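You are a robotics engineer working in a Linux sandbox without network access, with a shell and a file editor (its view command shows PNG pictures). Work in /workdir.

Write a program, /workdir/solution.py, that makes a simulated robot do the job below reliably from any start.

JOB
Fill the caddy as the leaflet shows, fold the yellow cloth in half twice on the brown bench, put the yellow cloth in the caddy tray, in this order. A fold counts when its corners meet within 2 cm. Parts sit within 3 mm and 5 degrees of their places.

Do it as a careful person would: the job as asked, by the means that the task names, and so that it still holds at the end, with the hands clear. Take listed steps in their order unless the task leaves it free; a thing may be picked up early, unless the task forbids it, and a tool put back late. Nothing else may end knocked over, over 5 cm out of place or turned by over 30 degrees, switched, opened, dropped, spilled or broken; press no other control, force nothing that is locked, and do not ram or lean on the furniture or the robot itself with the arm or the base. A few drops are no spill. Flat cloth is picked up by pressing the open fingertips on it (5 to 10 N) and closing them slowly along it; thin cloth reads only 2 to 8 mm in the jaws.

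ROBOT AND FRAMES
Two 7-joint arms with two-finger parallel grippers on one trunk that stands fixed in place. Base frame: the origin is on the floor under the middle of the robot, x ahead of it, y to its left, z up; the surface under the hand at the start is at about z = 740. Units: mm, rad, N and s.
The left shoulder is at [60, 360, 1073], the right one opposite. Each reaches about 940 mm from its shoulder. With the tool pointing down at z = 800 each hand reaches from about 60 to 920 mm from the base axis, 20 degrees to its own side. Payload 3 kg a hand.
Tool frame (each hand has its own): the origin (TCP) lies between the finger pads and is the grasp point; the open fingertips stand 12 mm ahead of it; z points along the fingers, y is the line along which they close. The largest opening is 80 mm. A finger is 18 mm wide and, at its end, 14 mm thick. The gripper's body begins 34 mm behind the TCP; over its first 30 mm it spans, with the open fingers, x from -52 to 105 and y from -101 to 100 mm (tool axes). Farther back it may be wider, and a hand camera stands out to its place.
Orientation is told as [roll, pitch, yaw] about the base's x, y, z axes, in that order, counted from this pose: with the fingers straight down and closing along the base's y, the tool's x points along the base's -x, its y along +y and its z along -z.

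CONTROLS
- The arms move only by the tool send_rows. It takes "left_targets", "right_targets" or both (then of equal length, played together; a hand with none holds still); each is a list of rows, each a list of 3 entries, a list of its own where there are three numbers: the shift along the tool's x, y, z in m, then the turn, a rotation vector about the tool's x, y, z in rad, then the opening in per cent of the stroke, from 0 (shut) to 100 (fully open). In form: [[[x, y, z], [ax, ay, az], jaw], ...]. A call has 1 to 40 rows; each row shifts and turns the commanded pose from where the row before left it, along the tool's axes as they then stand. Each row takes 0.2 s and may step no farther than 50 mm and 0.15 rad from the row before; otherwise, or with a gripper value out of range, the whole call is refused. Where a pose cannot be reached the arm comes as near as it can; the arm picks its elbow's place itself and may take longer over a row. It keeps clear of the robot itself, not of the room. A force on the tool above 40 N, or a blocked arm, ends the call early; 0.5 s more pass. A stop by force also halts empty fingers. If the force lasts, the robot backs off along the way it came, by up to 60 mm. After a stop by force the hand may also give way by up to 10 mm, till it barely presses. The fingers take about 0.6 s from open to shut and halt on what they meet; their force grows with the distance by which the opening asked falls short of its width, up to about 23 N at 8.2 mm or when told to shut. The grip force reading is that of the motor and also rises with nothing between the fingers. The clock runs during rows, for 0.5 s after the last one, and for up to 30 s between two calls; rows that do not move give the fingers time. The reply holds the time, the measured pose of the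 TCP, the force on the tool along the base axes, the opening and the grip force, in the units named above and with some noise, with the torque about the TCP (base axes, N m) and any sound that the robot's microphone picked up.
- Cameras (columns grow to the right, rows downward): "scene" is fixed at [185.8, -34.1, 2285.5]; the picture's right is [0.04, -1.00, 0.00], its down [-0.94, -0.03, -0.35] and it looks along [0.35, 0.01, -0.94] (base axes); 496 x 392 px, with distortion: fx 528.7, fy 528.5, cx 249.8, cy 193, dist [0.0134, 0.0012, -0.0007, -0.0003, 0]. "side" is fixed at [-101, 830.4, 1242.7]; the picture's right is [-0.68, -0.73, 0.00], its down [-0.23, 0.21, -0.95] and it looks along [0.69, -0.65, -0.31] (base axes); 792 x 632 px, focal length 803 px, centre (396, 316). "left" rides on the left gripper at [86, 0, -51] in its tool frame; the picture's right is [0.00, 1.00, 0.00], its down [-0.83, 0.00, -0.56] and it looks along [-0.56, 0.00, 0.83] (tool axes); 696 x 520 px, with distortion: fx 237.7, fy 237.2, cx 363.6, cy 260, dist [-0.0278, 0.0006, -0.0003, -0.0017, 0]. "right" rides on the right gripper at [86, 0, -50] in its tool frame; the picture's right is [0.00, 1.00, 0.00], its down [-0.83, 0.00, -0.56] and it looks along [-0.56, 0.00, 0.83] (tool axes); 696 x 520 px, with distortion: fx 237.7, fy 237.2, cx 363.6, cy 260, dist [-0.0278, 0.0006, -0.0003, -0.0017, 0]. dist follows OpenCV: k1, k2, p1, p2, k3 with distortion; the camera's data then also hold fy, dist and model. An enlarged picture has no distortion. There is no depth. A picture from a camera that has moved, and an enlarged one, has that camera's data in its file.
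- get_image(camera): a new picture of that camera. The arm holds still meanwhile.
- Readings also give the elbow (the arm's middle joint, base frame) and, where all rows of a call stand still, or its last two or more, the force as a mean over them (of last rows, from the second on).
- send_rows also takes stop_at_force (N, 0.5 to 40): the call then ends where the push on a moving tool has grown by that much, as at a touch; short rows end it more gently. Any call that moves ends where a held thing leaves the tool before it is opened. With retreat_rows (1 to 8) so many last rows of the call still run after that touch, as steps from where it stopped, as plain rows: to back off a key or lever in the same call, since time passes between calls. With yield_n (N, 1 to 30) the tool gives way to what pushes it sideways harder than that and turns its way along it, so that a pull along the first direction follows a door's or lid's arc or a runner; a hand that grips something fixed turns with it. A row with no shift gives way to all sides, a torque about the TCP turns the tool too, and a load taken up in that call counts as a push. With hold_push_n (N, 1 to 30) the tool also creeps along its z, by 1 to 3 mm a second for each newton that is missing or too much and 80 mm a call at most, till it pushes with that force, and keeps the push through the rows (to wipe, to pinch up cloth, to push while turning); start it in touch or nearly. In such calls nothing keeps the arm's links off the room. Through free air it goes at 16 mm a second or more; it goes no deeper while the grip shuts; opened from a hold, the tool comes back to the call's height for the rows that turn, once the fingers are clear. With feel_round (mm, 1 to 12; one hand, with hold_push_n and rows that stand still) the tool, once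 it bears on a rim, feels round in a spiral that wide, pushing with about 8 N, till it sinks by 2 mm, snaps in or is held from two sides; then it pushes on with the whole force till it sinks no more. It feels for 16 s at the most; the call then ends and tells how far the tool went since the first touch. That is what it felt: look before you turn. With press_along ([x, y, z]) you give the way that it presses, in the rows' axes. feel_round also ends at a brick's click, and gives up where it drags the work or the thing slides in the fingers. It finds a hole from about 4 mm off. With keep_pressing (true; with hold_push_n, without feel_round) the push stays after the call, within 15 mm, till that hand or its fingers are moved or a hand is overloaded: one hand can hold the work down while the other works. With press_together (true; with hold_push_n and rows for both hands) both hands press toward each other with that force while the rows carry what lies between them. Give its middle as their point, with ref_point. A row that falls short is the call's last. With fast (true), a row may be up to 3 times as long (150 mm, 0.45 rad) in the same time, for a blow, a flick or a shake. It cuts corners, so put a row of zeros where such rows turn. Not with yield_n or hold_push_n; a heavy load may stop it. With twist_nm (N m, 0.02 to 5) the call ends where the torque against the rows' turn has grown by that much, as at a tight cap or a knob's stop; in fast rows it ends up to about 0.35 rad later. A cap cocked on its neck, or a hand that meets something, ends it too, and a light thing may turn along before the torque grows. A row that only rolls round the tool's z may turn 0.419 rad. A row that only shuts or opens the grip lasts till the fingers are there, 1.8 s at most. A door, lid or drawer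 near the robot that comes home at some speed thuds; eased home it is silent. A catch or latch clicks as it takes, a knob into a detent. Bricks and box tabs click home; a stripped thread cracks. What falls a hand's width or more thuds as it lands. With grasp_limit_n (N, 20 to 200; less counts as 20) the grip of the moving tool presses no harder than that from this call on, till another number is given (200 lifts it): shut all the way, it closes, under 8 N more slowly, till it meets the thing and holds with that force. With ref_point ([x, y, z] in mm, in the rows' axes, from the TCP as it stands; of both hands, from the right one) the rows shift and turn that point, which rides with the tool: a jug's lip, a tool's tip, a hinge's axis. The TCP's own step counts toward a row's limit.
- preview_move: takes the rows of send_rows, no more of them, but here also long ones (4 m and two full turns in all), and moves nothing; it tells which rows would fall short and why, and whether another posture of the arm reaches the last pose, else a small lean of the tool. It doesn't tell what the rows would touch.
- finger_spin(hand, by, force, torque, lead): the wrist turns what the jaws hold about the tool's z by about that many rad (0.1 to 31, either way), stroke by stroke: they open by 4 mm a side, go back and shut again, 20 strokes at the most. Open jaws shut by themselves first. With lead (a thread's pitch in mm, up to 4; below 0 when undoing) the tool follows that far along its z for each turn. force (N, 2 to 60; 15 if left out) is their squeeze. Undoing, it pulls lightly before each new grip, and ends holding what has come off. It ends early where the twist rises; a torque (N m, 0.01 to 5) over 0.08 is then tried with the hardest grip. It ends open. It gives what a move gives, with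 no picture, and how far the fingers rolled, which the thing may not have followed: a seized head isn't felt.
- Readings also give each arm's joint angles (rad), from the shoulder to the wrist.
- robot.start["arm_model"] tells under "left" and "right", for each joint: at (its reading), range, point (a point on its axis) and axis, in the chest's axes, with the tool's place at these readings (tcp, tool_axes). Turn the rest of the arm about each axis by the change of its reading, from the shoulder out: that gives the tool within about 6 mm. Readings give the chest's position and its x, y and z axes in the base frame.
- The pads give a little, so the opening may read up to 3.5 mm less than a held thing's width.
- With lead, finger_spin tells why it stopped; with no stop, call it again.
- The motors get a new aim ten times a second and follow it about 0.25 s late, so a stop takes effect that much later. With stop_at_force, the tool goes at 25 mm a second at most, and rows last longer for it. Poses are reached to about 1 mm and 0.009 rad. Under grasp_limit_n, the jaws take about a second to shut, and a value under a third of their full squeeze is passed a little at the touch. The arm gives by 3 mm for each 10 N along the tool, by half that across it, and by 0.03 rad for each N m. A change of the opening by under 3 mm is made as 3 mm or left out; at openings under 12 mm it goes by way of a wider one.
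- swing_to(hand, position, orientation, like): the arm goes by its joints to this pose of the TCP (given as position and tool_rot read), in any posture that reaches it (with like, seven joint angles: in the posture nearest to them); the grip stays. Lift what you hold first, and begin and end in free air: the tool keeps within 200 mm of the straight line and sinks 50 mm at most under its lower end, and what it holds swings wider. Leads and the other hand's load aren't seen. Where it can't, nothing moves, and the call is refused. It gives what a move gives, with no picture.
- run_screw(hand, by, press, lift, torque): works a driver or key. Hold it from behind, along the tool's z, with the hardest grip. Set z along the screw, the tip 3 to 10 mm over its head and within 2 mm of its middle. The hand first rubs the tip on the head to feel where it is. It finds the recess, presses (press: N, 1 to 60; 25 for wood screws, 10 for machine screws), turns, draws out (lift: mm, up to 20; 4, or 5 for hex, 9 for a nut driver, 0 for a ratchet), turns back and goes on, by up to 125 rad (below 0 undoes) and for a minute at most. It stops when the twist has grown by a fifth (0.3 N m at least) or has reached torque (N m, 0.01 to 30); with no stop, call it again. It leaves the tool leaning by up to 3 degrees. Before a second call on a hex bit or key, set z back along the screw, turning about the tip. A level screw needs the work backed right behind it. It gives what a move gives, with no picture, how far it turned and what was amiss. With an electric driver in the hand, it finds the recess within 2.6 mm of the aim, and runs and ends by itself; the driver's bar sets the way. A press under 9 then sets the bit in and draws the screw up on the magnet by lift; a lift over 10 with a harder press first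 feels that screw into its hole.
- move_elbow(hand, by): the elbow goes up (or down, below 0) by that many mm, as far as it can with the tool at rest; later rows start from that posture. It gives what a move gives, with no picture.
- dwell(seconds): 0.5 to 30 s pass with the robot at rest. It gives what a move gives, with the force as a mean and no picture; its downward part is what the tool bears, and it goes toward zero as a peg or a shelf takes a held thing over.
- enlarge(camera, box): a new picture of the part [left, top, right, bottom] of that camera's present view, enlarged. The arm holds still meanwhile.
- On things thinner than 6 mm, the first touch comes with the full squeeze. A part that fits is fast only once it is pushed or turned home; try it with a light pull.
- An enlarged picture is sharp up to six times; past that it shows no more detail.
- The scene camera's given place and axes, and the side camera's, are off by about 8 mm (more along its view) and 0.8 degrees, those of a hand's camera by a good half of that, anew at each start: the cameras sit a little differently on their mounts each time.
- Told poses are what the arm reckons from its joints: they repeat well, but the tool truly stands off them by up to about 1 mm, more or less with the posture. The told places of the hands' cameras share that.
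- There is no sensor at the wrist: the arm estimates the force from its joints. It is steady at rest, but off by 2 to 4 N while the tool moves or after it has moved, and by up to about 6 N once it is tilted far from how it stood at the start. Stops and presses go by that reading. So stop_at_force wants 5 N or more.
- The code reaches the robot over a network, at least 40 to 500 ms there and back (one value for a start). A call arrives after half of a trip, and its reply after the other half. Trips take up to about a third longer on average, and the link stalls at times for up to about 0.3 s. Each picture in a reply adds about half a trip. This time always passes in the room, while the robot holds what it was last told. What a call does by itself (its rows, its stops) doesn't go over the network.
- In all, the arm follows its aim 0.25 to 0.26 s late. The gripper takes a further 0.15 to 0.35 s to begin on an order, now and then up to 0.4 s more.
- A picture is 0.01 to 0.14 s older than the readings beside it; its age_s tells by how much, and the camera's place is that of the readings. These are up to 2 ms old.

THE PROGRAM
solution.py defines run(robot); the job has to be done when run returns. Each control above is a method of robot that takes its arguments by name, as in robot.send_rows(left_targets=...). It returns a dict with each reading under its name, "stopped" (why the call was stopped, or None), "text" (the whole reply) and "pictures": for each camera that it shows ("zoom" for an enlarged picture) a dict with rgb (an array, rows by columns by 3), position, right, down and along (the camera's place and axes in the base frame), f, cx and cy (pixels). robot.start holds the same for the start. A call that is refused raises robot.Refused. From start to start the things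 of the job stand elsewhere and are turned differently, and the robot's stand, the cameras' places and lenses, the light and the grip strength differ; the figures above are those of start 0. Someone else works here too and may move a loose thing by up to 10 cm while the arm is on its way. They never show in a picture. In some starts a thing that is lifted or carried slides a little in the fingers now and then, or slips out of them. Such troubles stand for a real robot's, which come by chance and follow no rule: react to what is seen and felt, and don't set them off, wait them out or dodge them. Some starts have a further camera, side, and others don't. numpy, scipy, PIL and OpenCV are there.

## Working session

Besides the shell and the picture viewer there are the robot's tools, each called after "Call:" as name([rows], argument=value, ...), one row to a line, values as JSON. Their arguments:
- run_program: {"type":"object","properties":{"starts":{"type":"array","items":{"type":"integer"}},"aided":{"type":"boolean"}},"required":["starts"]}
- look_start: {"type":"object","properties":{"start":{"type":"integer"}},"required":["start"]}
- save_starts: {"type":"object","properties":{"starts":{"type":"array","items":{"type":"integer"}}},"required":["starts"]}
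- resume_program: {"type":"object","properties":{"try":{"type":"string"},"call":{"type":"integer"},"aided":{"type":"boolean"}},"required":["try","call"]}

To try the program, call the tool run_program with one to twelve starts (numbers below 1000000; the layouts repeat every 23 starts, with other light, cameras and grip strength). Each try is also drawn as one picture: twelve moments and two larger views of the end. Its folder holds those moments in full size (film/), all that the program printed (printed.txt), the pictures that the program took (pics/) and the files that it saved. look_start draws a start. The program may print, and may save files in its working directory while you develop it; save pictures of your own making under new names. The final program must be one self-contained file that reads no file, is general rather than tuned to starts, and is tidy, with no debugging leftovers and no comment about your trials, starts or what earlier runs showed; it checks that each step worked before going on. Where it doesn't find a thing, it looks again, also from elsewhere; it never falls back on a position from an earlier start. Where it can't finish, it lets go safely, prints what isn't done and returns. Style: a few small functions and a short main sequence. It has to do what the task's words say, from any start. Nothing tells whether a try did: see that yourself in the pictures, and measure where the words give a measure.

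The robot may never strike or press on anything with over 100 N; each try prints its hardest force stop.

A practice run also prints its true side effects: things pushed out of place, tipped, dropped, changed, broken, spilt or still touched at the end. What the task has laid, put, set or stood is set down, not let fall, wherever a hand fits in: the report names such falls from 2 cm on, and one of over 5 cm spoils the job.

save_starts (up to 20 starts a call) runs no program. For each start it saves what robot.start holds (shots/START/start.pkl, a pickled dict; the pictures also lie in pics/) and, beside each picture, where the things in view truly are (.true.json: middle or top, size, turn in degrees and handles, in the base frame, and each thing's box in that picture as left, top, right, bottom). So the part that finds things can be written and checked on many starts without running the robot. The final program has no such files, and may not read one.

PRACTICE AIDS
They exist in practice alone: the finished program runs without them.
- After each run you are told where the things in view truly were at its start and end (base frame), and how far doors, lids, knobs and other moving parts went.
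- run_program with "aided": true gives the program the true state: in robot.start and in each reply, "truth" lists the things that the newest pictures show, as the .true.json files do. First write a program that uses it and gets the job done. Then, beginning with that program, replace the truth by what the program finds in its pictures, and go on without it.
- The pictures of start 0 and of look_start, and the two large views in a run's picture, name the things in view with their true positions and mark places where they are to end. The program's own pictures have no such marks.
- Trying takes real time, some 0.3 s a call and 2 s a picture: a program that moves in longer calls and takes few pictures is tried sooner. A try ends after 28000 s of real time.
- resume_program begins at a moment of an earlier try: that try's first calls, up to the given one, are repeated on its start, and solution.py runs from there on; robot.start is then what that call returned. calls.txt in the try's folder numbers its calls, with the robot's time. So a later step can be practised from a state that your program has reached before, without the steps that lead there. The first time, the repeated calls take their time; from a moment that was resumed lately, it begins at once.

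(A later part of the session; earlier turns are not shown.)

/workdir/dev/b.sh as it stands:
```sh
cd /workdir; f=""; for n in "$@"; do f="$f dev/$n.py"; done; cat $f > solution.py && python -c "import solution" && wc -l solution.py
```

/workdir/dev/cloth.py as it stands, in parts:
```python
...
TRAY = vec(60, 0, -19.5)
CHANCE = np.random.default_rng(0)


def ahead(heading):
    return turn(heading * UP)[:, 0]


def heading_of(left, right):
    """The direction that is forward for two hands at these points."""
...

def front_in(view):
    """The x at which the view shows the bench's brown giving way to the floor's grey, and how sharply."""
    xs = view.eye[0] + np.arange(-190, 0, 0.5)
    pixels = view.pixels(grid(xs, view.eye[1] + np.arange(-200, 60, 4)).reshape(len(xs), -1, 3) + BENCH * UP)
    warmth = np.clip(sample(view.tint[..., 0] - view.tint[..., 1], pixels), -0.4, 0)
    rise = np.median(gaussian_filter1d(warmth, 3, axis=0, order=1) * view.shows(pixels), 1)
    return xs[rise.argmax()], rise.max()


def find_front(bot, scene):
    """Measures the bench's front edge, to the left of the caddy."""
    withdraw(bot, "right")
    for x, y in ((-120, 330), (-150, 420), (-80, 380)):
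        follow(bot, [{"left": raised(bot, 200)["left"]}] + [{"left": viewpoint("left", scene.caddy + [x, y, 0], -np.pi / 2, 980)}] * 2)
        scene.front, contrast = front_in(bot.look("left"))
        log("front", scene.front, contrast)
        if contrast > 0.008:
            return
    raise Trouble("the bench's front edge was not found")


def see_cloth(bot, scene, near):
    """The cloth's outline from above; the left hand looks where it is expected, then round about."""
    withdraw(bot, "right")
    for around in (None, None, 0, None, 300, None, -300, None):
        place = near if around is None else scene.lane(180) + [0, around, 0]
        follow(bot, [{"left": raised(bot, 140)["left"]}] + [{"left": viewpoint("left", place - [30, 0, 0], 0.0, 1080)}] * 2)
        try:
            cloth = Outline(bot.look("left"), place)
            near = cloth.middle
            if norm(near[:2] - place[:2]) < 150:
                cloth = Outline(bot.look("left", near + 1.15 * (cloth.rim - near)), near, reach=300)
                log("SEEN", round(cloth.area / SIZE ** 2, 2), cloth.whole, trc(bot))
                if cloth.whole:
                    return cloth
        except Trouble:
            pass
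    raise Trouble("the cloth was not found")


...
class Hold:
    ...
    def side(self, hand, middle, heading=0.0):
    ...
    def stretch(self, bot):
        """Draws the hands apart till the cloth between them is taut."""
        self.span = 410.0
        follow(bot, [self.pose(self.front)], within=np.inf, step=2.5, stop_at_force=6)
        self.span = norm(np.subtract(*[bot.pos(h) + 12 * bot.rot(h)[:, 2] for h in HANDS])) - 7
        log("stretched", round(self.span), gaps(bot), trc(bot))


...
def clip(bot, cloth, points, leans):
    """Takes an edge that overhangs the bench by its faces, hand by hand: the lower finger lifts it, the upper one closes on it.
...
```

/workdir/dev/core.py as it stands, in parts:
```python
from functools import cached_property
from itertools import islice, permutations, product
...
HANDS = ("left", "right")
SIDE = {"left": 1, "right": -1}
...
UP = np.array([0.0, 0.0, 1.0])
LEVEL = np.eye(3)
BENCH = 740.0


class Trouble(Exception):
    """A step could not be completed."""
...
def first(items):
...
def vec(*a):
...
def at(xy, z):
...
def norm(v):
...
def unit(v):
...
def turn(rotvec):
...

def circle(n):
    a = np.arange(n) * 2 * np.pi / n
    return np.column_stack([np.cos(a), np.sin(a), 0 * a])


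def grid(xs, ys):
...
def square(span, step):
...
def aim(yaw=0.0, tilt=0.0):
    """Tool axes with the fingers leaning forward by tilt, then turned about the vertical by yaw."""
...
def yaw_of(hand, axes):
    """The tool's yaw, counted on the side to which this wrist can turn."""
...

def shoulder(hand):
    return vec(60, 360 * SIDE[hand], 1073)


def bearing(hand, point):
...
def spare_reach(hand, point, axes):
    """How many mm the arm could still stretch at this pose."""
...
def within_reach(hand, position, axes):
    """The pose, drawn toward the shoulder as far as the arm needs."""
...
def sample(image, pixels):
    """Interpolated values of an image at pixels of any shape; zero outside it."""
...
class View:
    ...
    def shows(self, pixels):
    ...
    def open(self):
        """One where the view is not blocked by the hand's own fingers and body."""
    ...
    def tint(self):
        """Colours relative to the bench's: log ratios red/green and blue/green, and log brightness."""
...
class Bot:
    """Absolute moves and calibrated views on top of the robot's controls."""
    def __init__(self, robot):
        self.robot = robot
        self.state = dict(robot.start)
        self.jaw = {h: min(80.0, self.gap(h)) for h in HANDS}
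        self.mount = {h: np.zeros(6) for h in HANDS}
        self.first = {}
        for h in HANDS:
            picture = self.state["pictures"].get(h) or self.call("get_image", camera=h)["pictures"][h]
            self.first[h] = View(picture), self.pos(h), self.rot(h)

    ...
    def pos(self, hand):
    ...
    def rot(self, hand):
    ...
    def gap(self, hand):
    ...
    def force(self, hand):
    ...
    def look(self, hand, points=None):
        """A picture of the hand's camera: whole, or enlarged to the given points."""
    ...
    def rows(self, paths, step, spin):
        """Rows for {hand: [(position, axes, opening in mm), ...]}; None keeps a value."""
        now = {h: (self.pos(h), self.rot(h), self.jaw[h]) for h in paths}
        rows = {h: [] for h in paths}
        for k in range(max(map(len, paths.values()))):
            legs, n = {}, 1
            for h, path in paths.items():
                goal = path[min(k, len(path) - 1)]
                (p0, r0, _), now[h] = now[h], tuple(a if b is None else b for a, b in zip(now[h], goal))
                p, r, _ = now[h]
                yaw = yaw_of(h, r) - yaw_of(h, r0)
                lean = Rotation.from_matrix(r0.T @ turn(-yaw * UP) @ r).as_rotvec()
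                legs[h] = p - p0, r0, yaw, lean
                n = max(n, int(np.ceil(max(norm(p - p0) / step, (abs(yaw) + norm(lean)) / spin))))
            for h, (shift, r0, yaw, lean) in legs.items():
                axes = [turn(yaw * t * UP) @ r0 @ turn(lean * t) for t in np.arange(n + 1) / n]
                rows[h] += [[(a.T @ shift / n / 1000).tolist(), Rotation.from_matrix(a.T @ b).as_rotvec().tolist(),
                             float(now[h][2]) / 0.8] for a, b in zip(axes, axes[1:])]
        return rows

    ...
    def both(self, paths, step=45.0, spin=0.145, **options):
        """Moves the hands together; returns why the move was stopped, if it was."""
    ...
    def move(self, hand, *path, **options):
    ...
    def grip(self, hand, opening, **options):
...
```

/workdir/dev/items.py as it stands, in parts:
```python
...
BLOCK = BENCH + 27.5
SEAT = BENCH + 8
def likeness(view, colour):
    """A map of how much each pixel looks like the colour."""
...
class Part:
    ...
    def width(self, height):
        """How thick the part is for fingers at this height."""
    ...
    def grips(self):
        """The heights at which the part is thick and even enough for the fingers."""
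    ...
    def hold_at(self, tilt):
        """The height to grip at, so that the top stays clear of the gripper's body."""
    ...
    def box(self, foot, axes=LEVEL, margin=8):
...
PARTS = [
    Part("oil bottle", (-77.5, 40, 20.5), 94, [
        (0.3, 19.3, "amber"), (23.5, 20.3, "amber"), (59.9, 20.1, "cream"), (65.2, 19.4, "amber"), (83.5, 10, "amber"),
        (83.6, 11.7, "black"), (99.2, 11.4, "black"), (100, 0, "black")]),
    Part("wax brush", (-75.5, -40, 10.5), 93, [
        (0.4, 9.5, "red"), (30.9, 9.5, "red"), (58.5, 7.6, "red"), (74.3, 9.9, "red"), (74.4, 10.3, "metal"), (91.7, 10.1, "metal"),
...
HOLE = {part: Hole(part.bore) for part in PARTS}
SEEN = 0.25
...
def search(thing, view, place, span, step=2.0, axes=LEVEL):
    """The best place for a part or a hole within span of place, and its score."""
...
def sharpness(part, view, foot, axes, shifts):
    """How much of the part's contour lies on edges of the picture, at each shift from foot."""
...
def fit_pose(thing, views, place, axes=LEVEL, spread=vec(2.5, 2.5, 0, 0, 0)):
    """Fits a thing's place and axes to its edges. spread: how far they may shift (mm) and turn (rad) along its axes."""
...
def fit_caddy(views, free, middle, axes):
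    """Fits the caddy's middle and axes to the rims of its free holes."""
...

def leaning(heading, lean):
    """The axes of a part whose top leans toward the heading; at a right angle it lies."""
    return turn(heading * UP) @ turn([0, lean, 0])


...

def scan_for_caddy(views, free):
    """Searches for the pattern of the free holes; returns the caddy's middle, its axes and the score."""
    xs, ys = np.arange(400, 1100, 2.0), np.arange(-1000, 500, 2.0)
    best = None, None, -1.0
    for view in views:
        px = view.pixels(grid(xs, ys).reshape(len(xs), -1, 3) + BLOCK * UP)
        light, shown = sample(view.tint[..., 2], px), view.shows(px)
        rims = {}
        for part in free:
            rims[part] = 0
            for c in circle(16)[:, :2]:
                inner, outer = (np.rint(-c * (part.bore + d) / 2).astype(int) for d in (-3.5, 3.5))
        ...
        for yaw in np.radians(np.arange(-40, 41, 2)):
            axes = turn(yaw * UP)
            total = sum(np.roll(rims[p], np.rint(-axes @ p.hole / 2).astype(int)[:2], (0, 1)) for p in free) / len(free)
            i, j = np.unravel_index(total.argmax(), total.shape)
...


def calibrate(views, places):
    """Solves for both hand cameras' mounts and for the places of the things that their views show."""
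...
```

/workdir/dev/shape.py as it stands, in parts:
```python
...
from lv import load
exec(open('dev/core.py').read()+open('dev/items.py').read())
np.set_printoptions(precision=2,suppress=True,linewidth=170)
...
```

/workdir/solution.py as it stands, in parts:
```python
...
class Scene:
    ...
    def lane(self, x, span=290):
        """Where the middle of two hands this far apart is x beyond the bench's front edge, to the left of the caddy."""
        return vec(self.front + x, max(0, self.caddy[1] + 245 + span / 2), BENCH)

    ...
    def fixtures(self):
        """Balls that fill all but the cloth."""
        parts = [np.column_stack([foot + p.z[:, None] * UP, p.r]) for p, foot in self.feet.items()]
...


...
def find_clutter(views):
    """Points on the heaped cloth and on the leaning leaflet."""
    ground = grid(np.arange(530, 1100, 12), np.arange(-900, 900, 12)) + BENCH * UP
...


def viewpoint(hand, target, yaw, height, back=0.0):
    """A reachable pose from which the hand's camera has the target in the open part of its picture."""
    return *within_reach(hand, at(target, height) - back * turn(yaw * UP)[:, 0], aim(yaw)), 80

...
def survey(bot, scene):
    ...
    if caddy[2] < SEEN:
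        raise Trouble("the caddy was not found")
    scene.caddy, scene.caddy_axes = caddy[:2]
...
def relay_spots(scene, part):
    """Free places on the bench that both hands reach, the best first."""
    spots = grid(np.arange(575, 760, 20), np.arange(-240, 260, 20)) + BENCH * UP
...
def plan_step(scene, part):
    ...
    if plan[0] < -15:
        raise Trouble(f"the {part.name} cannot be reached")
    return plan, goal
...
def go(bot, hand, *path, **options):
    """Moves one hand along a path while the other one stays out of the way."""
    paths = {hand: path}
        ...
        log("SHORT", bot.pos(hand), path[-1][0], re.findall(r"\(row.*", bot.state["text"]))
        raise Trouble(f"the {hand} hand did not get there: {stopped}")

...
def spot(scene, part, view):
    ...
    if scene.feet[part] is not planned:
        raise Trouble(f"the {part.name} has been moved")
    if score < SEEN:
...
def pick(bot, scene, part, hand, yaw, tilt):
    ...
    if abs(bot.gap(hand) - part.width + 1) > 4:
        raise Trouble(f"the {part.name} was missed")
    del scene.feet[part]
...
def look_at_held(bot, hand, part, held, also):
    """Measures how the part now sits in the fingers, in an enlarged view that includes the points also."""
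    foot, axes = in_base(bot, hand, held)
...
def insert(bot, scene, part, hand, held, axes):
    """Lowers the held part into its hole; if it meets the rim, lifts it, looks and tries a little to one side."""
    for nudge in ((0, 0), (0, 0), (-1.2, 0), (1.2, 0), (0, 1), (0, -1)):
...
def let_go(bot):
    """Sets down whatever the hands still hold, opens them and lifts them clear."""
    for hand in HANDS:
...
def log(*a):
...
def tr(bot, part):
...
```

```bash
cd /workdir; python - <<'EOF'
s=open('dev/items.py').read()
a=s.index('def leaning(heading'); b=s.index('def scan_for_caddy')
s=s[:a]+'''def scan_standing(part, views):
    """Searches the whole bench for a standing part, view by view; returns its foot and the score."""
    best = None, -1.0
    for view in views:
        for tile in grid(np.arange(580, 1000, 100), np.arange(-800, 900, 100)) + BENCH * UP:
            if norm((tile - view.eye)[:2]) < 560 and view.shows(view.pixels(tile + square(50, 50))).any():
                best = max(best, search(part, view, tile, 50, 5 if part.radius < 15 else 8.3), key=lambda b: b[1])
    return best


def leaning(heading, lean):
    """The axes of a part whose top leans toward the heading; at a right angle it lies."""
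    return turn(heading * UP) @ turn([0, lean, 0])


def stands(foot, axes):
    return axes[2, 2] > 0.9999 and foot[2] < SEAT + 1


def say_in(view, points):
    """How much a view counts at these points: the nearer, the more."""
    return view.shows(view.pixels(points)) * np.minimum(280 / norm(points - view.eye), 1) ** 2.5


def best_views(views, points):
    """(weight, view) for the views that show the points best; the weights add up to nearly one."""
    says = sorted(((say_in(view, points).mean(), view) for view in views), key=first, reverse=True)[:3]
    return [(say / (sum(map(first, says)) + 0.1), view) for say, view in says]


def likely_places(part, views):
    """Places on or over the bench at which the views agree on the part's main colour."""
    xs, ys = np.arange(500, 1020, 6.0), np.arange(-1030, 850, 6.0)
    points = grid(xs, ys).reshape(len(xs), -1, 3) + (BENCH + vec(12, 26, 40, 54))[:, None, None, None] * UP
    says = [say_in(view, points) for view in views]
    alike = sum(say * sample(likeness(view, part.colour), view.pixels(points)) for say, view in zip(says, views)) / (sum(says) + 0.1)
    alike = gaussian_filter(alike, (0, 1, 1)) - 1.3 * gaussian_filter(alike, (0, 7, 7))
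    peaks = (alike == maximum_filter(alike, (7, 9, 9))) & (alike > 0.03)
    return points[peaks][np.argsort(-alike[peaks])[:6]]


def pose_near(part, views, place, headings, lean, resting):
    """The foot and axes at which the part takes in place and best fits the colours, resting on the bench or not."""
    def best_of(middles, heading, lean):
        axes, rest = leaning(heading, lean), BENCH + part.height / 2 * abs(np.cos(lean)) + part.radius * abs(np.sin(lean))
        middles[:, 2] = rest if resting else np.maximum(middles[:, 2], rest - 4)
        middles = np.unique(middles, axis=0)
        foot, shifts = middles.mean(0) - part.height / 2 * axes[:, 2], middles - middles.mean(0)
        scores = sum(weight * part.scores(view, foot, shifts, axes) for weight, view in weighted)
        return scores.max(), middles[scores.argmax()], heading, lean

    weighted = best_views(views, place + square(30, 30))
    cube, along = vec(*product((0, -1, 1), repeat=3)), np.linspace(-0.4, 0.4, 9)[:, None, None] * part.height
    tried = [best_of((place + along * leaning(heading, lean)[:, 2] + 6 * cube[::2]).reshape(-1, 3), heading, lean) for heading in headings]
    for size in (8, 6, 4, 3, 2, 1):
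        _, middle, heading, lean = max(tried, key=first)
        turns = np.unique(cube[:, :2] * [lean != 0, not resting], axis=0) * size / 45
        tried = [best_of(middle + size * cube, heading + a, lean + b) for a, b in turns]
    return middle - part.height / 2 * leaning(heading, lean)[:, 2], leaning(heading, lean)


def play_of(foot, axes):
    """How far a fit may shift and turn a part in this pose."""
    return vec(2.5, 2.5, 0.8, 0, 0) if stands(foot, axes) else vec(2.5, 2.5, 2.5, 0.03, 0.03)


def judge(part, views, foot, axes):
    """Fits a supposed pose to the edges. Returns (score, foot, axes); the score counts both colours and edges."""
    weighted, still = best_views(views, part.box(foot, axes, 0)), np.zeros((1, 3))
    fitted, axes = fit_pose(part, [view for weight, view in weighted if weight > 0.1], foot, axes, play_of(foot, axes))
    foot = at(fitted, foot[2]) if stands(foot, axes) else fitted
    colours, edges = sum(weight * np.r_[part.scores(view, foot, still, axes), sharpness(part, view, foot, axes, still)] for weight, view in weighted)
    return colours * edges, foot, axes


def scan_for(part, views, seat):
    """Searches for a part that may stand or lie on the bench, sit in its hole, or lean on something. Returns (score, foot, axes)."""
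    places, halves = likely_places(part, views), np.radians(np.arange(0, 360, 22.5)).reshape(2, -1)
    resting = [pose_near(part, views, place, *ways, True) for place in places for ways in [([0], 0)] + [(half, np.pi / 2) for half in halves]]
    aloft = [pose_near(part, views, place, half, lean, False) for place in places[:3] for half in halves for lean in (0.4, 1.2)]
    found = [(trust, judge(part, views, *pose)) for trust, poses in ((1.2, [(seat, LEVEL)]), (1, resting), (0.75, aloft)) for pose in poses]
    return max(found, key=lambda f: f[0] * f[1][0])[1]


'''+s[b:]
s=s.replace('''        rims = {}
        for part in free:
            rims[part] = 0
''','''        rims = {p: sample(likeness(view, p.colour), px) if p not in free else 0 for p in PARTS}
        for part in free:
''')
s=s.replace("np.rint(-axes @ p.hole / 2).astype(int)[:2], (0, 1)) for p in free) / len(free)","np.rint(-axes @ p.hole / 2).astype(int)[:2], (0, 1)) for p in PARTS) / len(PARTS)")
s=s.replace('''"""Searches for the pattern of the free holes; returns''','''"""Searches for the pattern of the free and the filled holes; returns''')
open('dev/items.py','w').write(s)

c=open('dev/core.py').read()
c=c.replace('''def shoulder(hand):''','''def blend(hand, one, another, shares):
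    """Tool axes on the way from one to another."""
    yaw = yaw_of(hand, another) - yaw_of(hand, one)
    lean = Rotation.from_matrix(one.T @ turn(-yaw * UP) @ another).as_rotvec()
    return [turn(yaw * t * UP) @ one @ turn(lean * t) for t in shares]


def shoulder(hand):''')
c=c.replace('''                yaw = yaw_of(h, r) - yaw_of(h, r0)
                lean = Rotation.from_matrix(r0.T @ turn(-yaw * UP) @ r).as_rotvec()
                legs[h] = p - p0, r0, yaw, lean
                n = max(n, int(np.ceil(max(norm(p - p0) / step, (abs(yaw) + norm(lean)) / spin))))
            for h, (shift, r0, yaw, lean) in legs.items():
                axes = [turn(yaw * t * UP) @ r0 @ turn(lean * t) for t in np.arange(n + 1) / n]
''','''                yaw = yaw_of(h, r) - yaw_of(h, r0)
                lean = Rotation.from_matrix(r0.T @ turn(-yaw * UP) @ r).magnitude()
                legs[h] = p - p0, r0, r
                n = max(n, int(np.ceil(max(norm(p - p0) / step, (abs(yaw) + lean) / spin))))
            for h, (shift, r0, r) in legs.items():
                axes = blend(h, r0, r, np.arange(n + 1) / n)
''')
c=c.replace("from functools import cached_property","from collections import namedtuple\nfrom functools import cached_property")
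c=c.replace("self.first = {}","self.early = {}").replace("self.first[","self.early[")
open('dev/core.py','w').write(c)

k=open('dev/cloth.py').read()
a=k.index('def front_in(view)'); b=k.index('def see_cloth')
k=k[:a]+k[b:]
k=k.replace("    find_front(bot, scene)\n","")
k=k.replace("CHANCE = np.random.default_rng(0)\n","")
k=k.replace('''def ahead(heading):
    return turn(heading * UP)[:, 0]


''','')
open('dev/cloth.py','w').write(k)
c=open('dev/core.py').read()
c=c.replace("BENCH = 740.0\n","BENCH = 740.0\nCHANCE = np.random.default_rng(0)\n")
c=c.replace('''def circle(n):''','''def ahead(heading):
    return turn(heading * UP)[:, 0]


def circle(n):''')
open('dev/core.py','w').write(c)
EOF
cat > dev/fill.py <<'EOF'


# ---------------------------------------------------------------- what is where

class Scene:
    """The last seen places: the parts' feet and axes, the caddy, the bench's front edge, and points on the cloth and the leaflet."""

    def __init__(self):
        self.poses, self.seated = {}, []
        self.caddy, self.caddy_axes, self.front = None, LEVEL, None
        self.heap = self.leaflet = np.zeros((0, 3))
        self.doubtful = self.caddy_lost = False

    @property
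    def loose(self):
        return [part for part in PARTS if part not in self.seated]

    @property
    def cloth(self):
        return np.median(self.heap, axis=0) if len(self.heap) else self.caddy + [0, 400, 0]

    def lane(self, x, span=290):
        """Where the middle of two hands this far apart is x beyond the bench's front edge, to the left of the caddy."""
        return vec(self.front + x, max(0, self.caddy[1] + 245 + span / 2), BENCH)

    def hole(self, part):
        return self.caddy + self.caddy_axes @ part.hole

    def seat(self, part):
        return at(self.hole(part), SEAT)

    def caddy_balls(self):
        """Balls (x, y, z, radius) on the caddy's floor, its block and its tray's rim."""
        top = grid(np.linspace(-170, 170, 29), np.linspace(-125, 125, 22))
        block, inner = top[:, 0] < -55, (np.abs(top[:, :2] - (60, 0)) < (100, 115)).all(1)
        points = np.vstack([top + (SEAT - BLOCK) * UP, top[block], top[~block & ~inner] + 17 * UP])
        return as_balls(self.caddy + points @ self.caddy_axes.T, 0)

    def part_balls(self, without=None):
        poses = {**self.poses, **{part: (self.seat(part), LEVEL) for part in self.seated}}
        return [part.balls(*pose) for part, pose in poses.items() if part is not without]

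    def obstacles(self, without=None):
        """Balls that fill the parts and the clutter."""
        return np.vstack(self.part_balls(without) + [as_balls(self.heap, -6), as_balls(self.leaflet, -6)])

    def fixtures(self):
        """Balls that fill all but the cloth."""
        return np.vstack(self.part_balls() + [self.caddy_balls(), as_balls(self.leaflet, 0)])


def as_balls(points, radius):
    return np.column_stack([points, np.full(len(points), radius)])


def yellow(view):
    red, blue = view.tint[..., 0], view.tint[..., 1]
    return ((blue + 0.5 * red < -0.14) & (-0.22 < red) & (red < 0.03 - 0.12 * blue)).astype(np.float32)


def find_clutter(views):
    """Points on the heaped cloth and on the leaning leaflet."""
    ground = grid(np.arange(530, 1100, 12), np.arange(-900, 900, 12)) + BENCH * UP
    heap, leaflet = [np.zeros((0, 3))], [np.zeros((0, 3))]
    for view in views:
        cloth = cv2.erode(yellow(view), np.ones((3, 3)))
        near = ground[norm((ground - view.eye)[:, :2]) < 420]
        heap += [near[sample(cloth, view.pixels(near + 25 * UP)) > 0.5] + h * UP for h in (20, 50)]
        white = cv2.erode((likeness(view, "white") > 0.3).astype(np.float32), np.ones((5, 5)))
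        sheet = ground[(sample(white, view.pixels(ground)) > 0.5) & (ground[:, 0] > 880) & (np.abs(ground[:, 1] - view.eye[1]) < 350)]
        if len(sheet) > 20:
            leaflet.append(sheet + 1.5 * (sheet[:, :1] - np.percentile(sheet[:, 0], 3)) * UP)
    return np.unique(np.vstack(heap), axis=0), np.unique(np.vstack(leaflet), axis=0)


def other(hand):
    return HANDS[hand == "left"]


def parked(hand):
    return vec(470, 540 * SIDE[hand], 1060), aim(), 80


def viewpoint(hand, target, yaw, height, back=0.0):
    """A reachable pose from which the hand's camera has the target in the open part of its picture."""
    return *within_reach(hand, at(target, height) - back * ahead(yaw), aim(yaw)), 80


def go(bot, hand, *path, **options):
    """Moves one hand along a path while the other one stays out of the way."""
    paths = {hand: path}
    if norm(bot.pos(other(hand)) - parked(other(hand))[0]) > 20:
        paths[other(hand)] = [parked(other(hand))]
    stopped = bot.both(paths, **options)
    if stopped or norm(bot.pos(hand) - path[-1][0]) > 8:
        log("SHORT", bot.pos(hand), path[-1][0], re.findall(r"\(row.*", bot.state["text"]))
        raise Trouble(f"the {hand} hand did not get there: {stopped}")


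def rise(bot, hand, z=BENCH + 190):
    if bot.pos(hand)[2] < z - 5:
        bot.move(hand, (at(bot.pos(hand), z), None, None))


def look_from(bot, hand, pose):
    go(bot, hand, pose, pose)
    return bot.look(hand)


def look_with_both(bot, poses):
    bot.both({h: [poses[h], poses[h]] for h in HANDS})
    return [bot.look(h) for h in HANDS]


def overviews(bot):
    """Pairs of views that together cover the bench."""
    for x, left, right, z in ((670, 380, -400, 1100), (600, 130, -200, 1130), (680, 560, -560, 1020), (720, 230, -170, 1000)):
        yield look_with_both(bot, {"left": (vec(x, left, z), aim(), 80), "right": (vec(x, right, z), aim(), 80)})


def survey(bot, scene):
    """Finds the standing parts, the caddy and the clutter, from more places if need be; returns the views."""
    views, found, caddy = [], {p: (None, -1.0) for p in PARTS}, (None, None, -1.0)
    for new in overviews(bot):
        views += new
        found = {p: max(found[p], scan_standing(p, new), key=lambda f: f[1]) for p in PARTS}
        caddy = max(caddy, scan_for_caddy(new, PARTS), key=lambda c: c[2])
        if len(views) > 2 and caddy[2] > SEEN and all(score > SEEN + 0.1 for _, score in found.values()):
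            break
    log("survey", len(views), {p.name: (f[0].round(), round(f[1], 2)) for p, f in found.items()}, caddy[0], caddy[2])
    if caddy[2] < SEEN:
        raise Trouble("the caddy was not found")
    scene.caddy, scene.caddy_axes = caddy[:2]
    scene.poses = {p: (foot, LEVEL) for p, (foot, score) in found.items() if score > SEEN}
    scene.heap, scene.leaflet = find_clutter(views)
    return views


def calibrate_cameras(bot, scene, views):
    """Views the parts and the holes from several sides, corrects the hand cameras' told places, and fits the caddy to its holes."""
    feet = {p: foot for p, (foot, _) in scene.poses.items()}
    targets = {"left": np.median(list(feet.values()), axis=0), "right": np.mean([scene.hole(p) for p in PARTS], 0)}
    for turned, height, back in ((1.0, 0, 30), (0.0, -30, 0), (-1.1, 0, 30)):
        views = views + look_with_both(bot, {
            h: viewpoint(h, targets[h], turned * SIDE[h], height + (975 if h == "left" else 930), back - 40 * (h == "right")) for h in HANDS})
    bot.mount, where = calibrate(views, {**feet, **{HOLE[p]: scene.hole(p) for p in PARTS}})
    scene.poses = {p: (where[p], LEVEL) for p in feet}
    seen, model = vec(*[where[HOLE[p]] for p in PARTS]), vec(*[p.hole for p in PARTS])
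    a, b = model - model.mean(0), seen - seen.mean(0)
    scene.caddy_axes = turn(np.arctan2(np.cross(a, b)[:, 2].sum(), (a * b).sum()) * UP)
    scene.caddy = seen.mean(0) - scene.caddy_axes @ model.mean(0)
    log("mount", bot.mount, scene.caddy, scene.caddy_axes[1, 0], {p.name: f[0].round(1) for p, f in scene.poses.items()})


def front_in(view):
    """The x at which the view shows the bench's brown giving way to the floor's grey, and how sharply."""
    xs = view.eye[0] + np.arange(-190, 0, 0.5)
    pixels = view.pixels(grid(xs, view.eye[1] + np.arange(-200, 60, 4)).reshape(len(xs), -1, 3) + BENCH * UP)
    warmth = np.clip(sample(view.tint[..., 0] - view.tint[..., 1], pixels), -0.4, 0)
    rise = np.median(gaussian_filter1d(warmth, 3, axis=0, order=1) * view.shows(pixels), 1)
    return xs[rise.argmax()], rise.max()


def find_front(bot, scene):
    """Measures the bench's front edge, to the left of the caddy."""
    for x, y in ((-120, 330), (-150, 420), (-80, 380)):
        scene.front, contrast = front_in(look_from(bot, "left", viewpoint("left", scene.caddy + [x, y, 0], -np.pi / 2, 980)))
        log("front", scene.front, contrast)
        if contrast > 0.008:
            return
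    raise Trouble("the bench's front edge was not found")


def look_for(bot, scene, part, views):
    """Finds a part wherever it has got to; unless it plainly stands, it is also looked at from close by."""
    inspected = []
    for _ in range(4):
        score, foot, axes = scan_for(part, views, scene.seat(part))
        middle = foot + part.height / 2 * axes[:, 2]
        log("SCAN", part.name, round(score, 2), middle.round(1), np.degrees([np.arctan2(axes[1, 2], axes[0, 2]), np.arccos(axes[2, 2])]).round(), tr(bot, part))
        if score > 0.3 and stands(foot, axes) or any(norm(middle - place) < 60 for place in inspected):
            break
        hand = HANDS[int(middle[1] < 0)]
        views += [look_from(bot, hand, viewpoint(hand, middle + [0, 60 * k, 0], bearing(hand, middle) - 0.5 * k, BENCH + 200)) for k in (-1, 1)]
        inspected.append(middle)
    if score > 0.13 and foot[2] == SEAT:
        scene.seated.append(part)
    elif score > 0.13:
        scene.poses[part] = foot, axes


def take_stock(bot, scene):
    """Looks over the whole bench anew, and searches for what is no longer where it was."""
    views = sum(overviews(bot), [])
    if scene.caddy_lost:
        middle, axes, score = scan_for_caddy(views, scene.loose)
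        if score < 0.15:
            raise Trouble("the caddy was not found")
        scene.caddy, scene.caddy_axes = middle, axes
    scene.heap, scene.leaflet = find_clutter(views)
    for part in scene.loose:
        score, foot, axes = judge(part, views, *scene.poses.pop(part)) if part in scene.poses else (0, None, None)
        log("stock", part.name, round(score, 2))
        if score > 0.25 and stands(foot, axes):
            scene.poses[part] = foot, axes
        else:
            look_for(bot, scene, part, views)
    scene.doubtful = scene.caddy_lost = False


# ---------------------------------------------------------------- choosing grips

# Boxes round the gripper's body, its camera and the wrist, in tool axes with y mirrored, and the corners that may meet the bench.
HULL = vec(((-52, 0, -110), (40, 103, -34)), ((40, 0, -110), (105, 26, -38)), ((100, 0, -115), (130, 26, -66)), ((-56, 0, -270), (56, 56, -100)))
KEEL = vec((-52, 0, -34), (105, 0, -38), (130, 0, -66))
TILTS = np.radians([0, 8, 15, 22, 28, 33, 37, 41, -12, -24, -34, -42])

# A hand grips a part at a height along it with the tool's axes here, and brings its foot to goal with the axes there.
Plan = namedtuple("Plan", "merit hand height here goal there")


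def clearance(position, axes, boxes, balls):
    q = (balls[:, :3] - position) @ axes
    q[:, 1] = np.abs(q[:, 1])
    return (norm(np.maximum(np.maximum(boxes[:, :1] - q, q - boxes[:, 1:]), 0)) - balls[:, 3]).min(initial=100)


def surroundings(scene, part, foot):
    """The balls near foot that the fingers have to keep clear of, and those for the rest of the hand."""
    things, caddy = (b[norm(b[:, :2] - foot[:2]) < 300] for b in (scene.obstacles(part), scene.caddy_balls()))
    return things if foot[2] == SEAT else np.vstack([things, caddy]), np.vstack([things, caddy])


def merit_of(hand, near, position, axes, opening):
    """About the mm of room that the hand has at this pose, less what it costs the arm."""
    reach, y = spare_reach(hand, position, axes), opening / 2
    if reach < 0 or abs(yaw_of(hand, axes) + 0.9 * SIDE[hand]) > 3.0:
        return -100.0
    fingers = vec(((-10, 0, -14), (10, y + 15, 12)), ((-12, 0, -34), (12, y + 40, -10)))
    keel = position + KEEL @ axes.T
    room = min(clearance(position, axes, fingers, near[0]), clearance(position, axes, HULL, near[1]),
               (keel[keel[:, 0] > 480, 2] - BENCH + 4).min(initial=30), 30)
    return min(room, 9 + 0.25 * room) - 0.3 * max(0, 20 - reach) - 20 * (room < 1)


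def best_axes(hand, near, position, tilt, opening):
    """(merit, axes) for the best yaw of a hand with this tilt."""
    choices = [(off, aim(bearing(hand, position) - SIDE[hand] * off, tilt)) for off in np.radians(np.arange(-90, 191, 10))]
    return max(((merit_of(hand, near, position, axes, opening) - 2.5 * abs(off) - 8 * abs(tilt * np.sin(off)), axes)
                for off, axes in choices), key=first)


def opening_for(part, height):
    return min(80, part.width(height) + 24)


def plan_carry(hand, scene, part, goal):
    """The best plan for a hand to carry a standing part upright to the goal."""
    foot = scene.poses[part][0]
    near_foot, near_goal = surroundings(scene, part, foot), surroundings(scene, part, goal)
    best = Plan(-100.0, hand, 0, None, goal, None)
    for tilt in TILTS:
        height = part.hold_at(tilt)
        end = at(goal, max(goal[2] + height, (BLOCK + 16) * (goal[2] == SEAT)))
        merit, there = best_axes(hand, near_goal, end, tilt, part.width(height) + 12)
        if merit > best.merit:
            merit_here, here = best_axes(hand, near_foot, foot + height * UP, tilt, opening_for(part, height))
            merit = min(merit, merit_here) + 0.1 * max(merit, merit_here) - 7 * abs(tilt - 0.15) - 0.8 * (height - part.hold)
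            best = max(best, Plan(merit, hand, height, here, goal, there), key=first)
    return best


def free_spots(scene, part):
    """Free places on the bench that both hands reach, the best first."""
    spots = grid(scene.front + np.arange(55, 240, 20), np.arange(-240, 260, 20)) + BENCH * UP
    things = np.vstack([scene.obstacles(part), scene.caddy_balls()])
    room = norm(spots[:, None, :2] - things[:, :2]).min(1) - part.radius
    far = np.maximum(*[norm((spots - shoulder(h))[:, :2]) for h in HANDS])
    merit = np.minimum(room, 90) - 0.6 * np.maximum(far - 740, 0) - 0.02 * far - 1000 * (room < 25) - 0.7 * edge_risk(scene, spots)
    return spots[np.argsort(-merit)[:13:4]]


def edge_risk(scene, points):
    """How far the points lie within the strip from which a dropped part might roll off the bench."""
    return np.maximum(scene.front + 130 - points[:, 0], 0)


def plan_relay(scene, part):
    return max((plan_carry(h, scene, part, spot) for spot in free_spots(scene, part) for h in HANDS), key=first)


def plan_standing(scene, part):
    """The next carry for a standing part: into its hole, or to where the other hand can take it on."""
    direct = max((plan_carry(h, scene, part, scene.seat(part)) for h in HANDS), key=first)
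    if direct.merit > 5:
        return direct
    relay = plan_relay(scene, part)
    if direct.merit > 0 and direct.merit > relay.merit - 3 or direct.merit > -15 and norm(relay.goal - scene.poses[part][0]) < 90:
        return direct
    return relay


def grip_point(part, foot, axes, height):
    """The point on the part's axis at this height, or as near above it as the fingertips allow."""
    point, balls = foot + height * axes[:, 2], part.balls(foot, axes)
    return at(point, max(point[2], (balls[:, 2] - balls[:, 3]).min() + 16))


def can_stand(held):
    """Whether a hand that holds a part like this can stand it on the bench."""
    return held[1][2, 2] < -0.53 and ((KEEL - held[0]) @ held[1][:, 2]).min() > 1


def lifts(scene, part):
    """(merit, hand, height, position, axes, how it is then held) for grips on a fallen part; those that can stand it up count most."""
    foot, own = scene.poses[part]
    near, heading = surroundings(scene, part, foot), yaw_of("left", own)
    for hand, yaw, tilt in product(HANDS, np.arange(0, 6, np.pi / (1 + 2 * (own[2, 2] > 0.98))), np.radians([-42, -34, -20, 0, 14, 26])):
        axes, found = aim(heading + yaw, tilt), []
        for height in part.grips():
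            position = grip_point(part, foot, own, height)
            held = in_tool(position, axes, foot, own)
            if clearance(position, axes, HULL, as_balls(foot + part.points @ own.T, 0)) > 2:
                merit = merit_of(hand, near, position, axes, opening_for(part, height) - 6) + 20 * can_stand(held)
                found.append((merit - 3 * abs(tilt) - 0.04 * abs(height - part.height / 2) + CHANCE.uniform(0, 2), hand, height, position, axes, held))
        yield max(found, key=first, default=(-100.0,))


def settings(scene, part, hand, height, held):
    """(merit, foot, tool's pose) for setting a held part on a free spot: upright if the grip allows, else lying ready for a grip that does."""
    for spot in free_spots(scene, part):
        near = surroundings(scene, part, spot)
        for heading in np.radians(np.arange(0, 360, 30)):
            own = leaning(heading, 0 if can_stand(held) else np.pi / 2)
            foot = spot if can_stand(held) else spot + part.radius * UP - part.height / 2 * own[:, 2]
            position, axes, _ = tool_pose(held, foot, own @ held[1].T)
            merit = merit_of(hand, near, position, axes, part.width(height) + 12)
            if not can_stand(held):
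                merit = min(merit, merit_of(hand, near, grip_point(part, foot, own, part.hold), aim(heading, -0.73), 60))
                merit -= 2 * abs(yaw_of(hand, own) + 2.3 * SIDE[hand])
            yield merit - 2 * abs(yaw_of(hand, axes) + 1.4 * SIDE[hand]) + CHANCE.uniform(0, 2), foot, (position, axes, None)


def plan_fallen(bot, scene, part):
    """A plan that the arm can follow to stand a fallen part up, or at least to lay it where that can be done."""
    def reaches(hand, *poses):
        way = [(position + lift * UP, axes, None) for position, axes, _ in poses for lift in (130, 0, 130)]
        return bot.reaches({hand: way[:-1], other(hand): [parked(other(hand))]})

    for merit, *lift in sorted(lifts(scene, part), key=first, reverse=True):
        if merit < -8:
            break
        hand, height, position, axes, held = lift
        log("lift", round(merit, 1), hand, height, np.degrees([yaw_of(hand, axes), np.arcsin(axes[2, 0] * -1)]).round(), can_stand(held))
        if reaches(hand, (position, axes, None)):
            for room, foot, pose in sorted(settings(scene, part, hand, height, held), key=first, reverse=True)[:16:2]:
                if room > -8 and reaches(hand, (position, axes, None), pose):
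                    return Plan(merit, hand, height, axes, foot, pose[1])


def next_carry(bot, scene, part):
    """The part to be carried next and the plan for it: this one, or else the neighbour that hems it in."""
    foot = scene.poses[part][0]
    for mover in sorted(scene.poses, key=lambda p: norm(scene.poses[p][0] - foot))[:3]:
        if stands(*scene.poses[mover]):
            plan = plan_standing(scene, mover) if mover is part else plan_relay(scene, mover)
        else:
            plan = plan_fallen(bot, scene, mover)
        if plan and plan.merit > -15:
            return mover, plan
    raise Trouble(f"the {part.name} cannot be reached")


# ---------------------------------------------------------------- filling the caddy

HOVER = 42.0
DEV_PART = []


def refresh(scene, view):
    """Follows the standing parts that this view shows in a new place."""
    for part, (foot, axes) in list(scene.poses.items()):
        if stands(foot, axes) and view.shows(view.pixels(part.box(foot, margin=0))).mean() > 0.6 and search(part, view, foot, 9, 3)[1] < SEEN:
            found, score = search(part, view, foot, 120, 5)
            if score > SEEN + 0.1:
                log("MOVED", part.name, foot, found, score)
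                scene.poses[part] = search(part, view, found, 6)[0], axes


def spot(scene, part, view):
    """Measures a part from above, if it is still about where it was."""
    foot, axes = planned = scene.poses[part]
    refresh(scene, view)
    found, score = search(part, view, foot, 14, axes=axes)
    log("spot", part.name, found, round(score, 2))
    if scene.poses[part] is not planned or score < (SEEN if stands(foot, axes) else SEEN / 2):
        raise Trouble(f"the {part.name} has been moved")
    return fit_pose(part, [view], found, axes, play_of(foot, axes) / 4)


def pick(bot, scene, part, plan):
    """Grips a part, measuring it on the way down. Returns its foot and axes in the tool's frame."""
    hand, axes, high = plan.hand, plan.here, BENCH + 170 + 60 * max(plan.here[2, 0], 0)
    hover = at(grip_point(part, *scene.poses[part], plan.height), high), axes, opening_for(part, plan.height)
    go(bot, hand, (at(bot.pos(hand), max(bot.pos(hand)[2], high)), None, None), hover, hover)
    views = [bot.look(hand)]
    pose = spot(scene, part, views[0])
    for near in (False, True):
        point = grip_point(part, *pose, plan.height)
        point[2] = point[2] if near else max(point[2] + 36, part.box(*pose, 0)[:, 2].max() + 18)
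        go(bot, hand, (at(point, bot.pos(hand)[2]), axes, None), *[(point, axes, None)] * 2, **{"stop_at_force": 8} if near else {})
        views.append(bot.look(hand, part.box(*pose)))
        pose = fit_pose(part, views, *pose, play_of(*pose))
        seen = sharpness(part, views[-1], *pose, np.zeros((1, 3)))[0]
        log("located", pose[0], round(seen, 2), tr(bot, part))
        if seen < (0.55 if stands(*pose) else 0.35):
            raise Trouble(f"the {part.name} has been moved")
    go(bot, hand, (grip_point(part, *pose, plan.height), axes, None))
    bot.grip(hand, 0)
    log("gripped", bot.gap(hand), bot.pos(hand) - pose[0], bot.force(hand), tr(bot, part))
    if abs(bot.gap(hand) - part.width(plan.height) + 1) > 4:
        raise Trouble(f"the {part.name} was missed")
    del scene.poses[part]
    return in_tool(bot.pos(hand), bot.rot(hand), *pose)


def in_tool(position, axes, foot, own):
    """A part's foot and axes in the tool's frame; its y is taken along the line on which the fingers close."""
    along = axes.T @ own[:, 2]
    across = unit(np.cross([0, np.copysign(1, (axes.T @ own)[1, 1]), 0], along))
    return axes.T @ (foot - position), np.column_stack([across, np.cross(along, across), along])


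def in_base(bot, hand, held):
    return bot.pos(hand) + bot.rot(hand) @ held[0], bot.rot(hand) @ held[1]


def tool_pose(held, foot, axes):
    """The tool's pose, with about the given axes, that has the held part at foot and exactly upright or level."""
    along = axes @ held[1][:, 2]
    axes = turn(np.cross(along, UP if along[2] > 0.7 else unit(at(along, 0)))) @ axes
    return foot - axes @ held[0], axes, None


def headroom(balls, part, held, position, axes):
    """The height at which the hand and the part pass well over everything here, even if the part slides down in the fingers."""
    balls, spine = balls[norm(balls[:, :2] - position[:2]) < 280], part.balls(position + axes @ held[0], axes @ held[1])[::3, :3]
    near = norm(balls[:, None, :2] - spine[:, :2]) < part.radius + balls[:, 3:] + 20
    z = position[2] + HOVER + 4 + (np.where(near, balls[:, 2:3] + balls[:, 3:], BENCH).max(0, initial=BENCH) - spine[:, 2]).max()
    while clearance(at(position, z), axes, HULL, balls) < 25:
        z += 10
    return z


def carry_over(bot, scene, part, hand, held, goal, axes):
    """Carries the held part to a little above the goal, by the way on which a fall would do the least harm."""
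    end, balls = tool_pose(held, goal + HOVER * UP, axes), np.vstack([scene.obstacles(), scene.caddy_balls()])
    shares = np.linspace(0, 1, int(norm(end[0] - bot.pos(hand)) / 25) + 6)
    line, turning = np.linspace(bot.pos(hand), end[0], len(shares)), blend(hand, bot.rot(hand), end[1], shares)
    routes = []
    for lane, pull in [(0, 0)] + [(scene.front + x, 1) for x in (70, 100, 130, 160, 200)]:
        way = line + np.outer(np.interp(shares, (0, 0.2, 0.85, 1), (0, pull, pull, 0)) * (lane - line[:, 0]), (1, 0, 0))
        way[:, 2] = maximum_filter1d([headroom(balls, part, held, *pose) for pose in zip(way, turning)], 3)
        risk = way[:, 2] - way[:, 2].min() + 1.2 * edge_risk(scene, way) + [1000 * (spare_reach(hand, *pose) < 0) for pose in zip(way, turning)]
        routes.append((norm(np.diff(way, axis=0)) @ (risk[1:] + 40), way))
    way = min(routes, key=first)[1]
    log("carry", way[::4].round().astype(int).tolist())
    go(bot, hand, *[(position, axes, None) for position, axes in zip(way, turning)], end, end, step=30)


def look_at_held(bot, hand, part, held, also):
    """Measures how the part now sits in the fingers, in an enlarged view that includes the points also."""
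    foot, axes = in_base(bot, hand, held)
    view = bot.look(hand, np.vstack([part.box(foot, axes), also]))
    slides = (grid([0], [-1, 0, 1]) @ axes.T - np.arange(-12, 40, 0.6)[:, None, None] * axes[:, 2]).reshape(-1, 3)
    found = []
    for pitch in np.radians(np.arange(-12, 12.1, 0.75)):
        turned = axes @ turn([0, pitch, 0])
        place = bot.pos(hand) + turned @ axes.T @ (foot - bot.pos(hand))
        scores = sharpness(part, view, place, turned, slides) - 0.5 * abs(pitch)
        found.append((scores.max(), place + slides[scores.argmax()], turned))
    new = fit_pose(part, [view], *max(found, key=first)[1:], vec(0.3, 1, 2, 0.006, 0.006))
    log("slide", round(max(found, key=first)[0], 2), axes.T @ (new[0] - foot), np.degrees(axes.T @ new[1][:, 2])[:2], new[0], tr(bot, part))
    return in_tool(bot.pos(hand), bot.rot(hand), *new), view


def find_hole(scene, part, whole, close):
    """Measures the part's hole and updates the caddy's place, from two views above the hole; None if the caddy is gone."""
    shifts = square(12, 1.5)
    scores = sum(np.maximum(HOLE[p].scores(whole, scene.hole(p), shifts), 0) for p in scene.loose)
    if scores.max() > 0.1 * len(scene.loose) + 0.05:
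        middle, scene.caddy_axes = fit_caddy([whole, close], scene.loose, scene.caddy + shifts[scores.argmax()], scene.caddy_axes)
        scene.caddy = at(middle, BLOCK)
        return fit_pose(HOLE[part], [close], middle + scene.caddy_axes @ part.hole)[0]


def lower(bot, hand, held, level, depth, axes, floor):
    """Lowers the held part's foot to the point level, and gently on by depth till it touches; the fingertips stay above floor.

    Returns how far below level it got."""
    for above in (16, 9, 4):
        bot.move(hand, tool_pose(held, level + above * UP, axes), step=14)
        log("near", (turn(-yaw_of(hand, axes) * UP) @ (in_base(bot, hand, held)[0] - level - above * UP)), [tr(bot, p) for p in DEV_PART])
    position, axes, _ = tool_pose(held, level - (depth + 2) * UP, axes)
    bot.move(hand, (at(position, max(position[2], floor - 12 * axes[2, 2] + 9 * abs(axes[2, 0]))), axes, None), step=1.6, stop_at_force=5)
    return level[2] - in_base(bot, hand, held)[0][2]


def insert(bot, scene, part, hand, held, axes):
    """Lowers the held part into its hole; if it meets the rim, lifts it, looks and tries a little to one side."""
    carry_over(bot, scene, part, hand, held, scene.hole(part), axes)
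    for nudge in ((0, 0), (0, 0), (-1.2, 0), (1.2, 0), (0, 1), (0, -1)):
        held, close = look_at_held(bot, hand, part, held, scene.hole(part) + (part.bore + 8) * circle(8))
        hole = find_hole(scene, part, bot.look(hand), close)
        if hole is None:
            scene.doubtful = scene.caddy_lost = True
            break
        depth = lower(bot, hand, held, hole + turn(yaw_of(hand, axes) * UP) @ at(nudge, 0), BLOCK - SEAT, axes, hole[2] + 2)
        log("INSERT", part.name, nudge, round(depth, 1), hole, bot.force(hand), tr(bot, part))
        if depth > 8:
            return True
        go(bot, hand, *[tool_pose(held, hole + HOVER * UP, axes)] * 2, step=25)
    return False


def set_down(bot, scene, part, hand, held, foot, axes):
    """Stands or lays the held part on the bench."""
    carry_over(bot, scene, part, hand, held, foot, axes)
    held, _ = look_at_held(bot, hand, part, held, bot.pos(hand))
    depth = lower(bot, hand, held, foot + 5 * UP, 10, axes, BENCH)
    scene.poses[part] = (foot, LEVEL) if foot[2] == BENCH else in_base(bot, hand, held)
    log("stand", round(depth, 1), tr(bot, part))


def carry(bot, scene, part, plan):
    """Takes a part to the plan's goal: its hole, or a place on the bench. A part that will not go in is stood on the bench again."""
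    _, hand, height, _, goal, axes = plan
    DEV_PART[:] = [part]
    log("PLAN", part.name, np.round(plan[0], 1), hand, round(height), [np.degrees([yaw_of(hand, a), -np.arcsin(a[2, 0])]).round() for a in (plan.here, axes)], goal)
    held = pick(bot, scene, part, plan)
    if goal[2] == SEAT and not insert(bot, scene, part, hand, held, axes):
        goal = free_spots(scene, part)[0]
        axes = best_axes(hand, surroundings(scene, part, goal), goal + height * UP, -np.arcsin(axes[2, 0]), opening_for(part, height))[1]
    if goal[2] != SEAT:
        set_down(bot, scene, part, hand, held, goal, axes)
    bot.grip(hand, part.width(height) + 12)
    rise(bot, hand)
    log("left", tr(bot, part))
    if goal[2] == SEAT:
        score = search(part, bot.look(hand), scene.seat(part), 3, 1)[1]
        log("seated", round(score, 2))
        if score < SEEN:
            raise Trouble(f"the {part.name} is not seen in its hole")
        scene.seated.append(part)


def let_go(bot):
    """Sets down whatever the hands still hold, opens them and lifts them clear."""
    for hand in HANDS:
        if bot.jaw[hand] == 0 and bot.gap(hand) > 8:
            bot.move(hand, (at(bot.pos(hand), BENCH + 16), None, None), step=4, stop_at_force=5)
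        bot.grip(hand, min(80, bot.gap(hand) + 20))
        rise(bot, hand)


def fill_caddy(bot, scene):
    """Puts the parts into their holes in the leaflet's order; after any trouble, everything is looked at anew."""
    for part in PARTS:
        for _ in range(12):
            try:
                if scene.doubtful or part not in scene.poses:
                    take_stock(bot, scene)
                if part in scene.poses:
                    carry(bot, scene, *next_carry(bot, scene, part))
            except Trouble as trouble:
                log("TROUBLE", trouble, bot.gap("left"), bot.gap("right"), tr(bot, part))
                let_go(bot)
                log("TROUBLE", tr(bot, part))
                scene.doubtful = True
            if part in scene.seated:
                break
        else:
            raise Trouble(f"the {part.name} could not be put in its place")
EOF
cat > dev/e3.py <<'EOF'


def run(robot):
    bot, scene = Bot(robot), Scene()
    calibrate_cameras(bot, scene, survey(bot, scene))
    find_front(bot, scene)
    fill_caddy(bot, scene)
    bot.look("right")
EOF
sh dev/b.sh core items fill cloth e3 dbg; python dev/chk.py; python -c "
from solution import *
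for p in PARTS: print(p.name,p.colour,p.grips(),p.width(p.hold))
print(aim(0,0.5), aim(0,-0.73)[2,0])"
```

```text
1936 solution.py
undefined set()
unused {'fold_and_stow', 'on_level'}
oil bottle amber [np.float64(22.0), np.float64(30.0), np.float64(38.0), np.float64(46.0), np.float64(54.0), np.float64(62.0), np.float64(94.0)] 23.384615384615383
wax brush red [np.float64(21.0), np.float64(29.0), np.float64(37.0), np.float64(45.0), np.float64(53.0), np.float64(77.0), np.float64(85.0), np.float64(93.0), np.float64(101.0), np.float64(109.0)] 22.01358024691358
touch-up pen orange [np.float64(16.0), np.float64(24.0), np.float64(32.0), np.float64(40.0), np.float64(48.0), np.float64(56.0), np.float64(64.0), np.float64(72.0), np.float64(80.0), np.float64(88.0), np.float64(96.0), np.float64(104.0)] 16.797492163009405
wax tin green [np.float64(20.0), np.float64(28.0), np.float64(36.0)] 54.28504672897196
filler stick blue [np.float64(23.0), np.float64(31.0), np.float64(39.0), np.float64(47.0), np.float64(55.0), np.float64(63.0), np.float64(71.0)] 28.30329218106996
graphite puffer black [np.float64(16.0), np.float64(24.0), np.float64(32.0), np.float64(40.0), np.float64(48.0), np.float64(56.0)] 24.454689984101748
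[[-0.88  0.    0.48]
 [ 0.    1.    0.  ]
 [-0.48  0.   -0.88]] 0.6668696350036979
```

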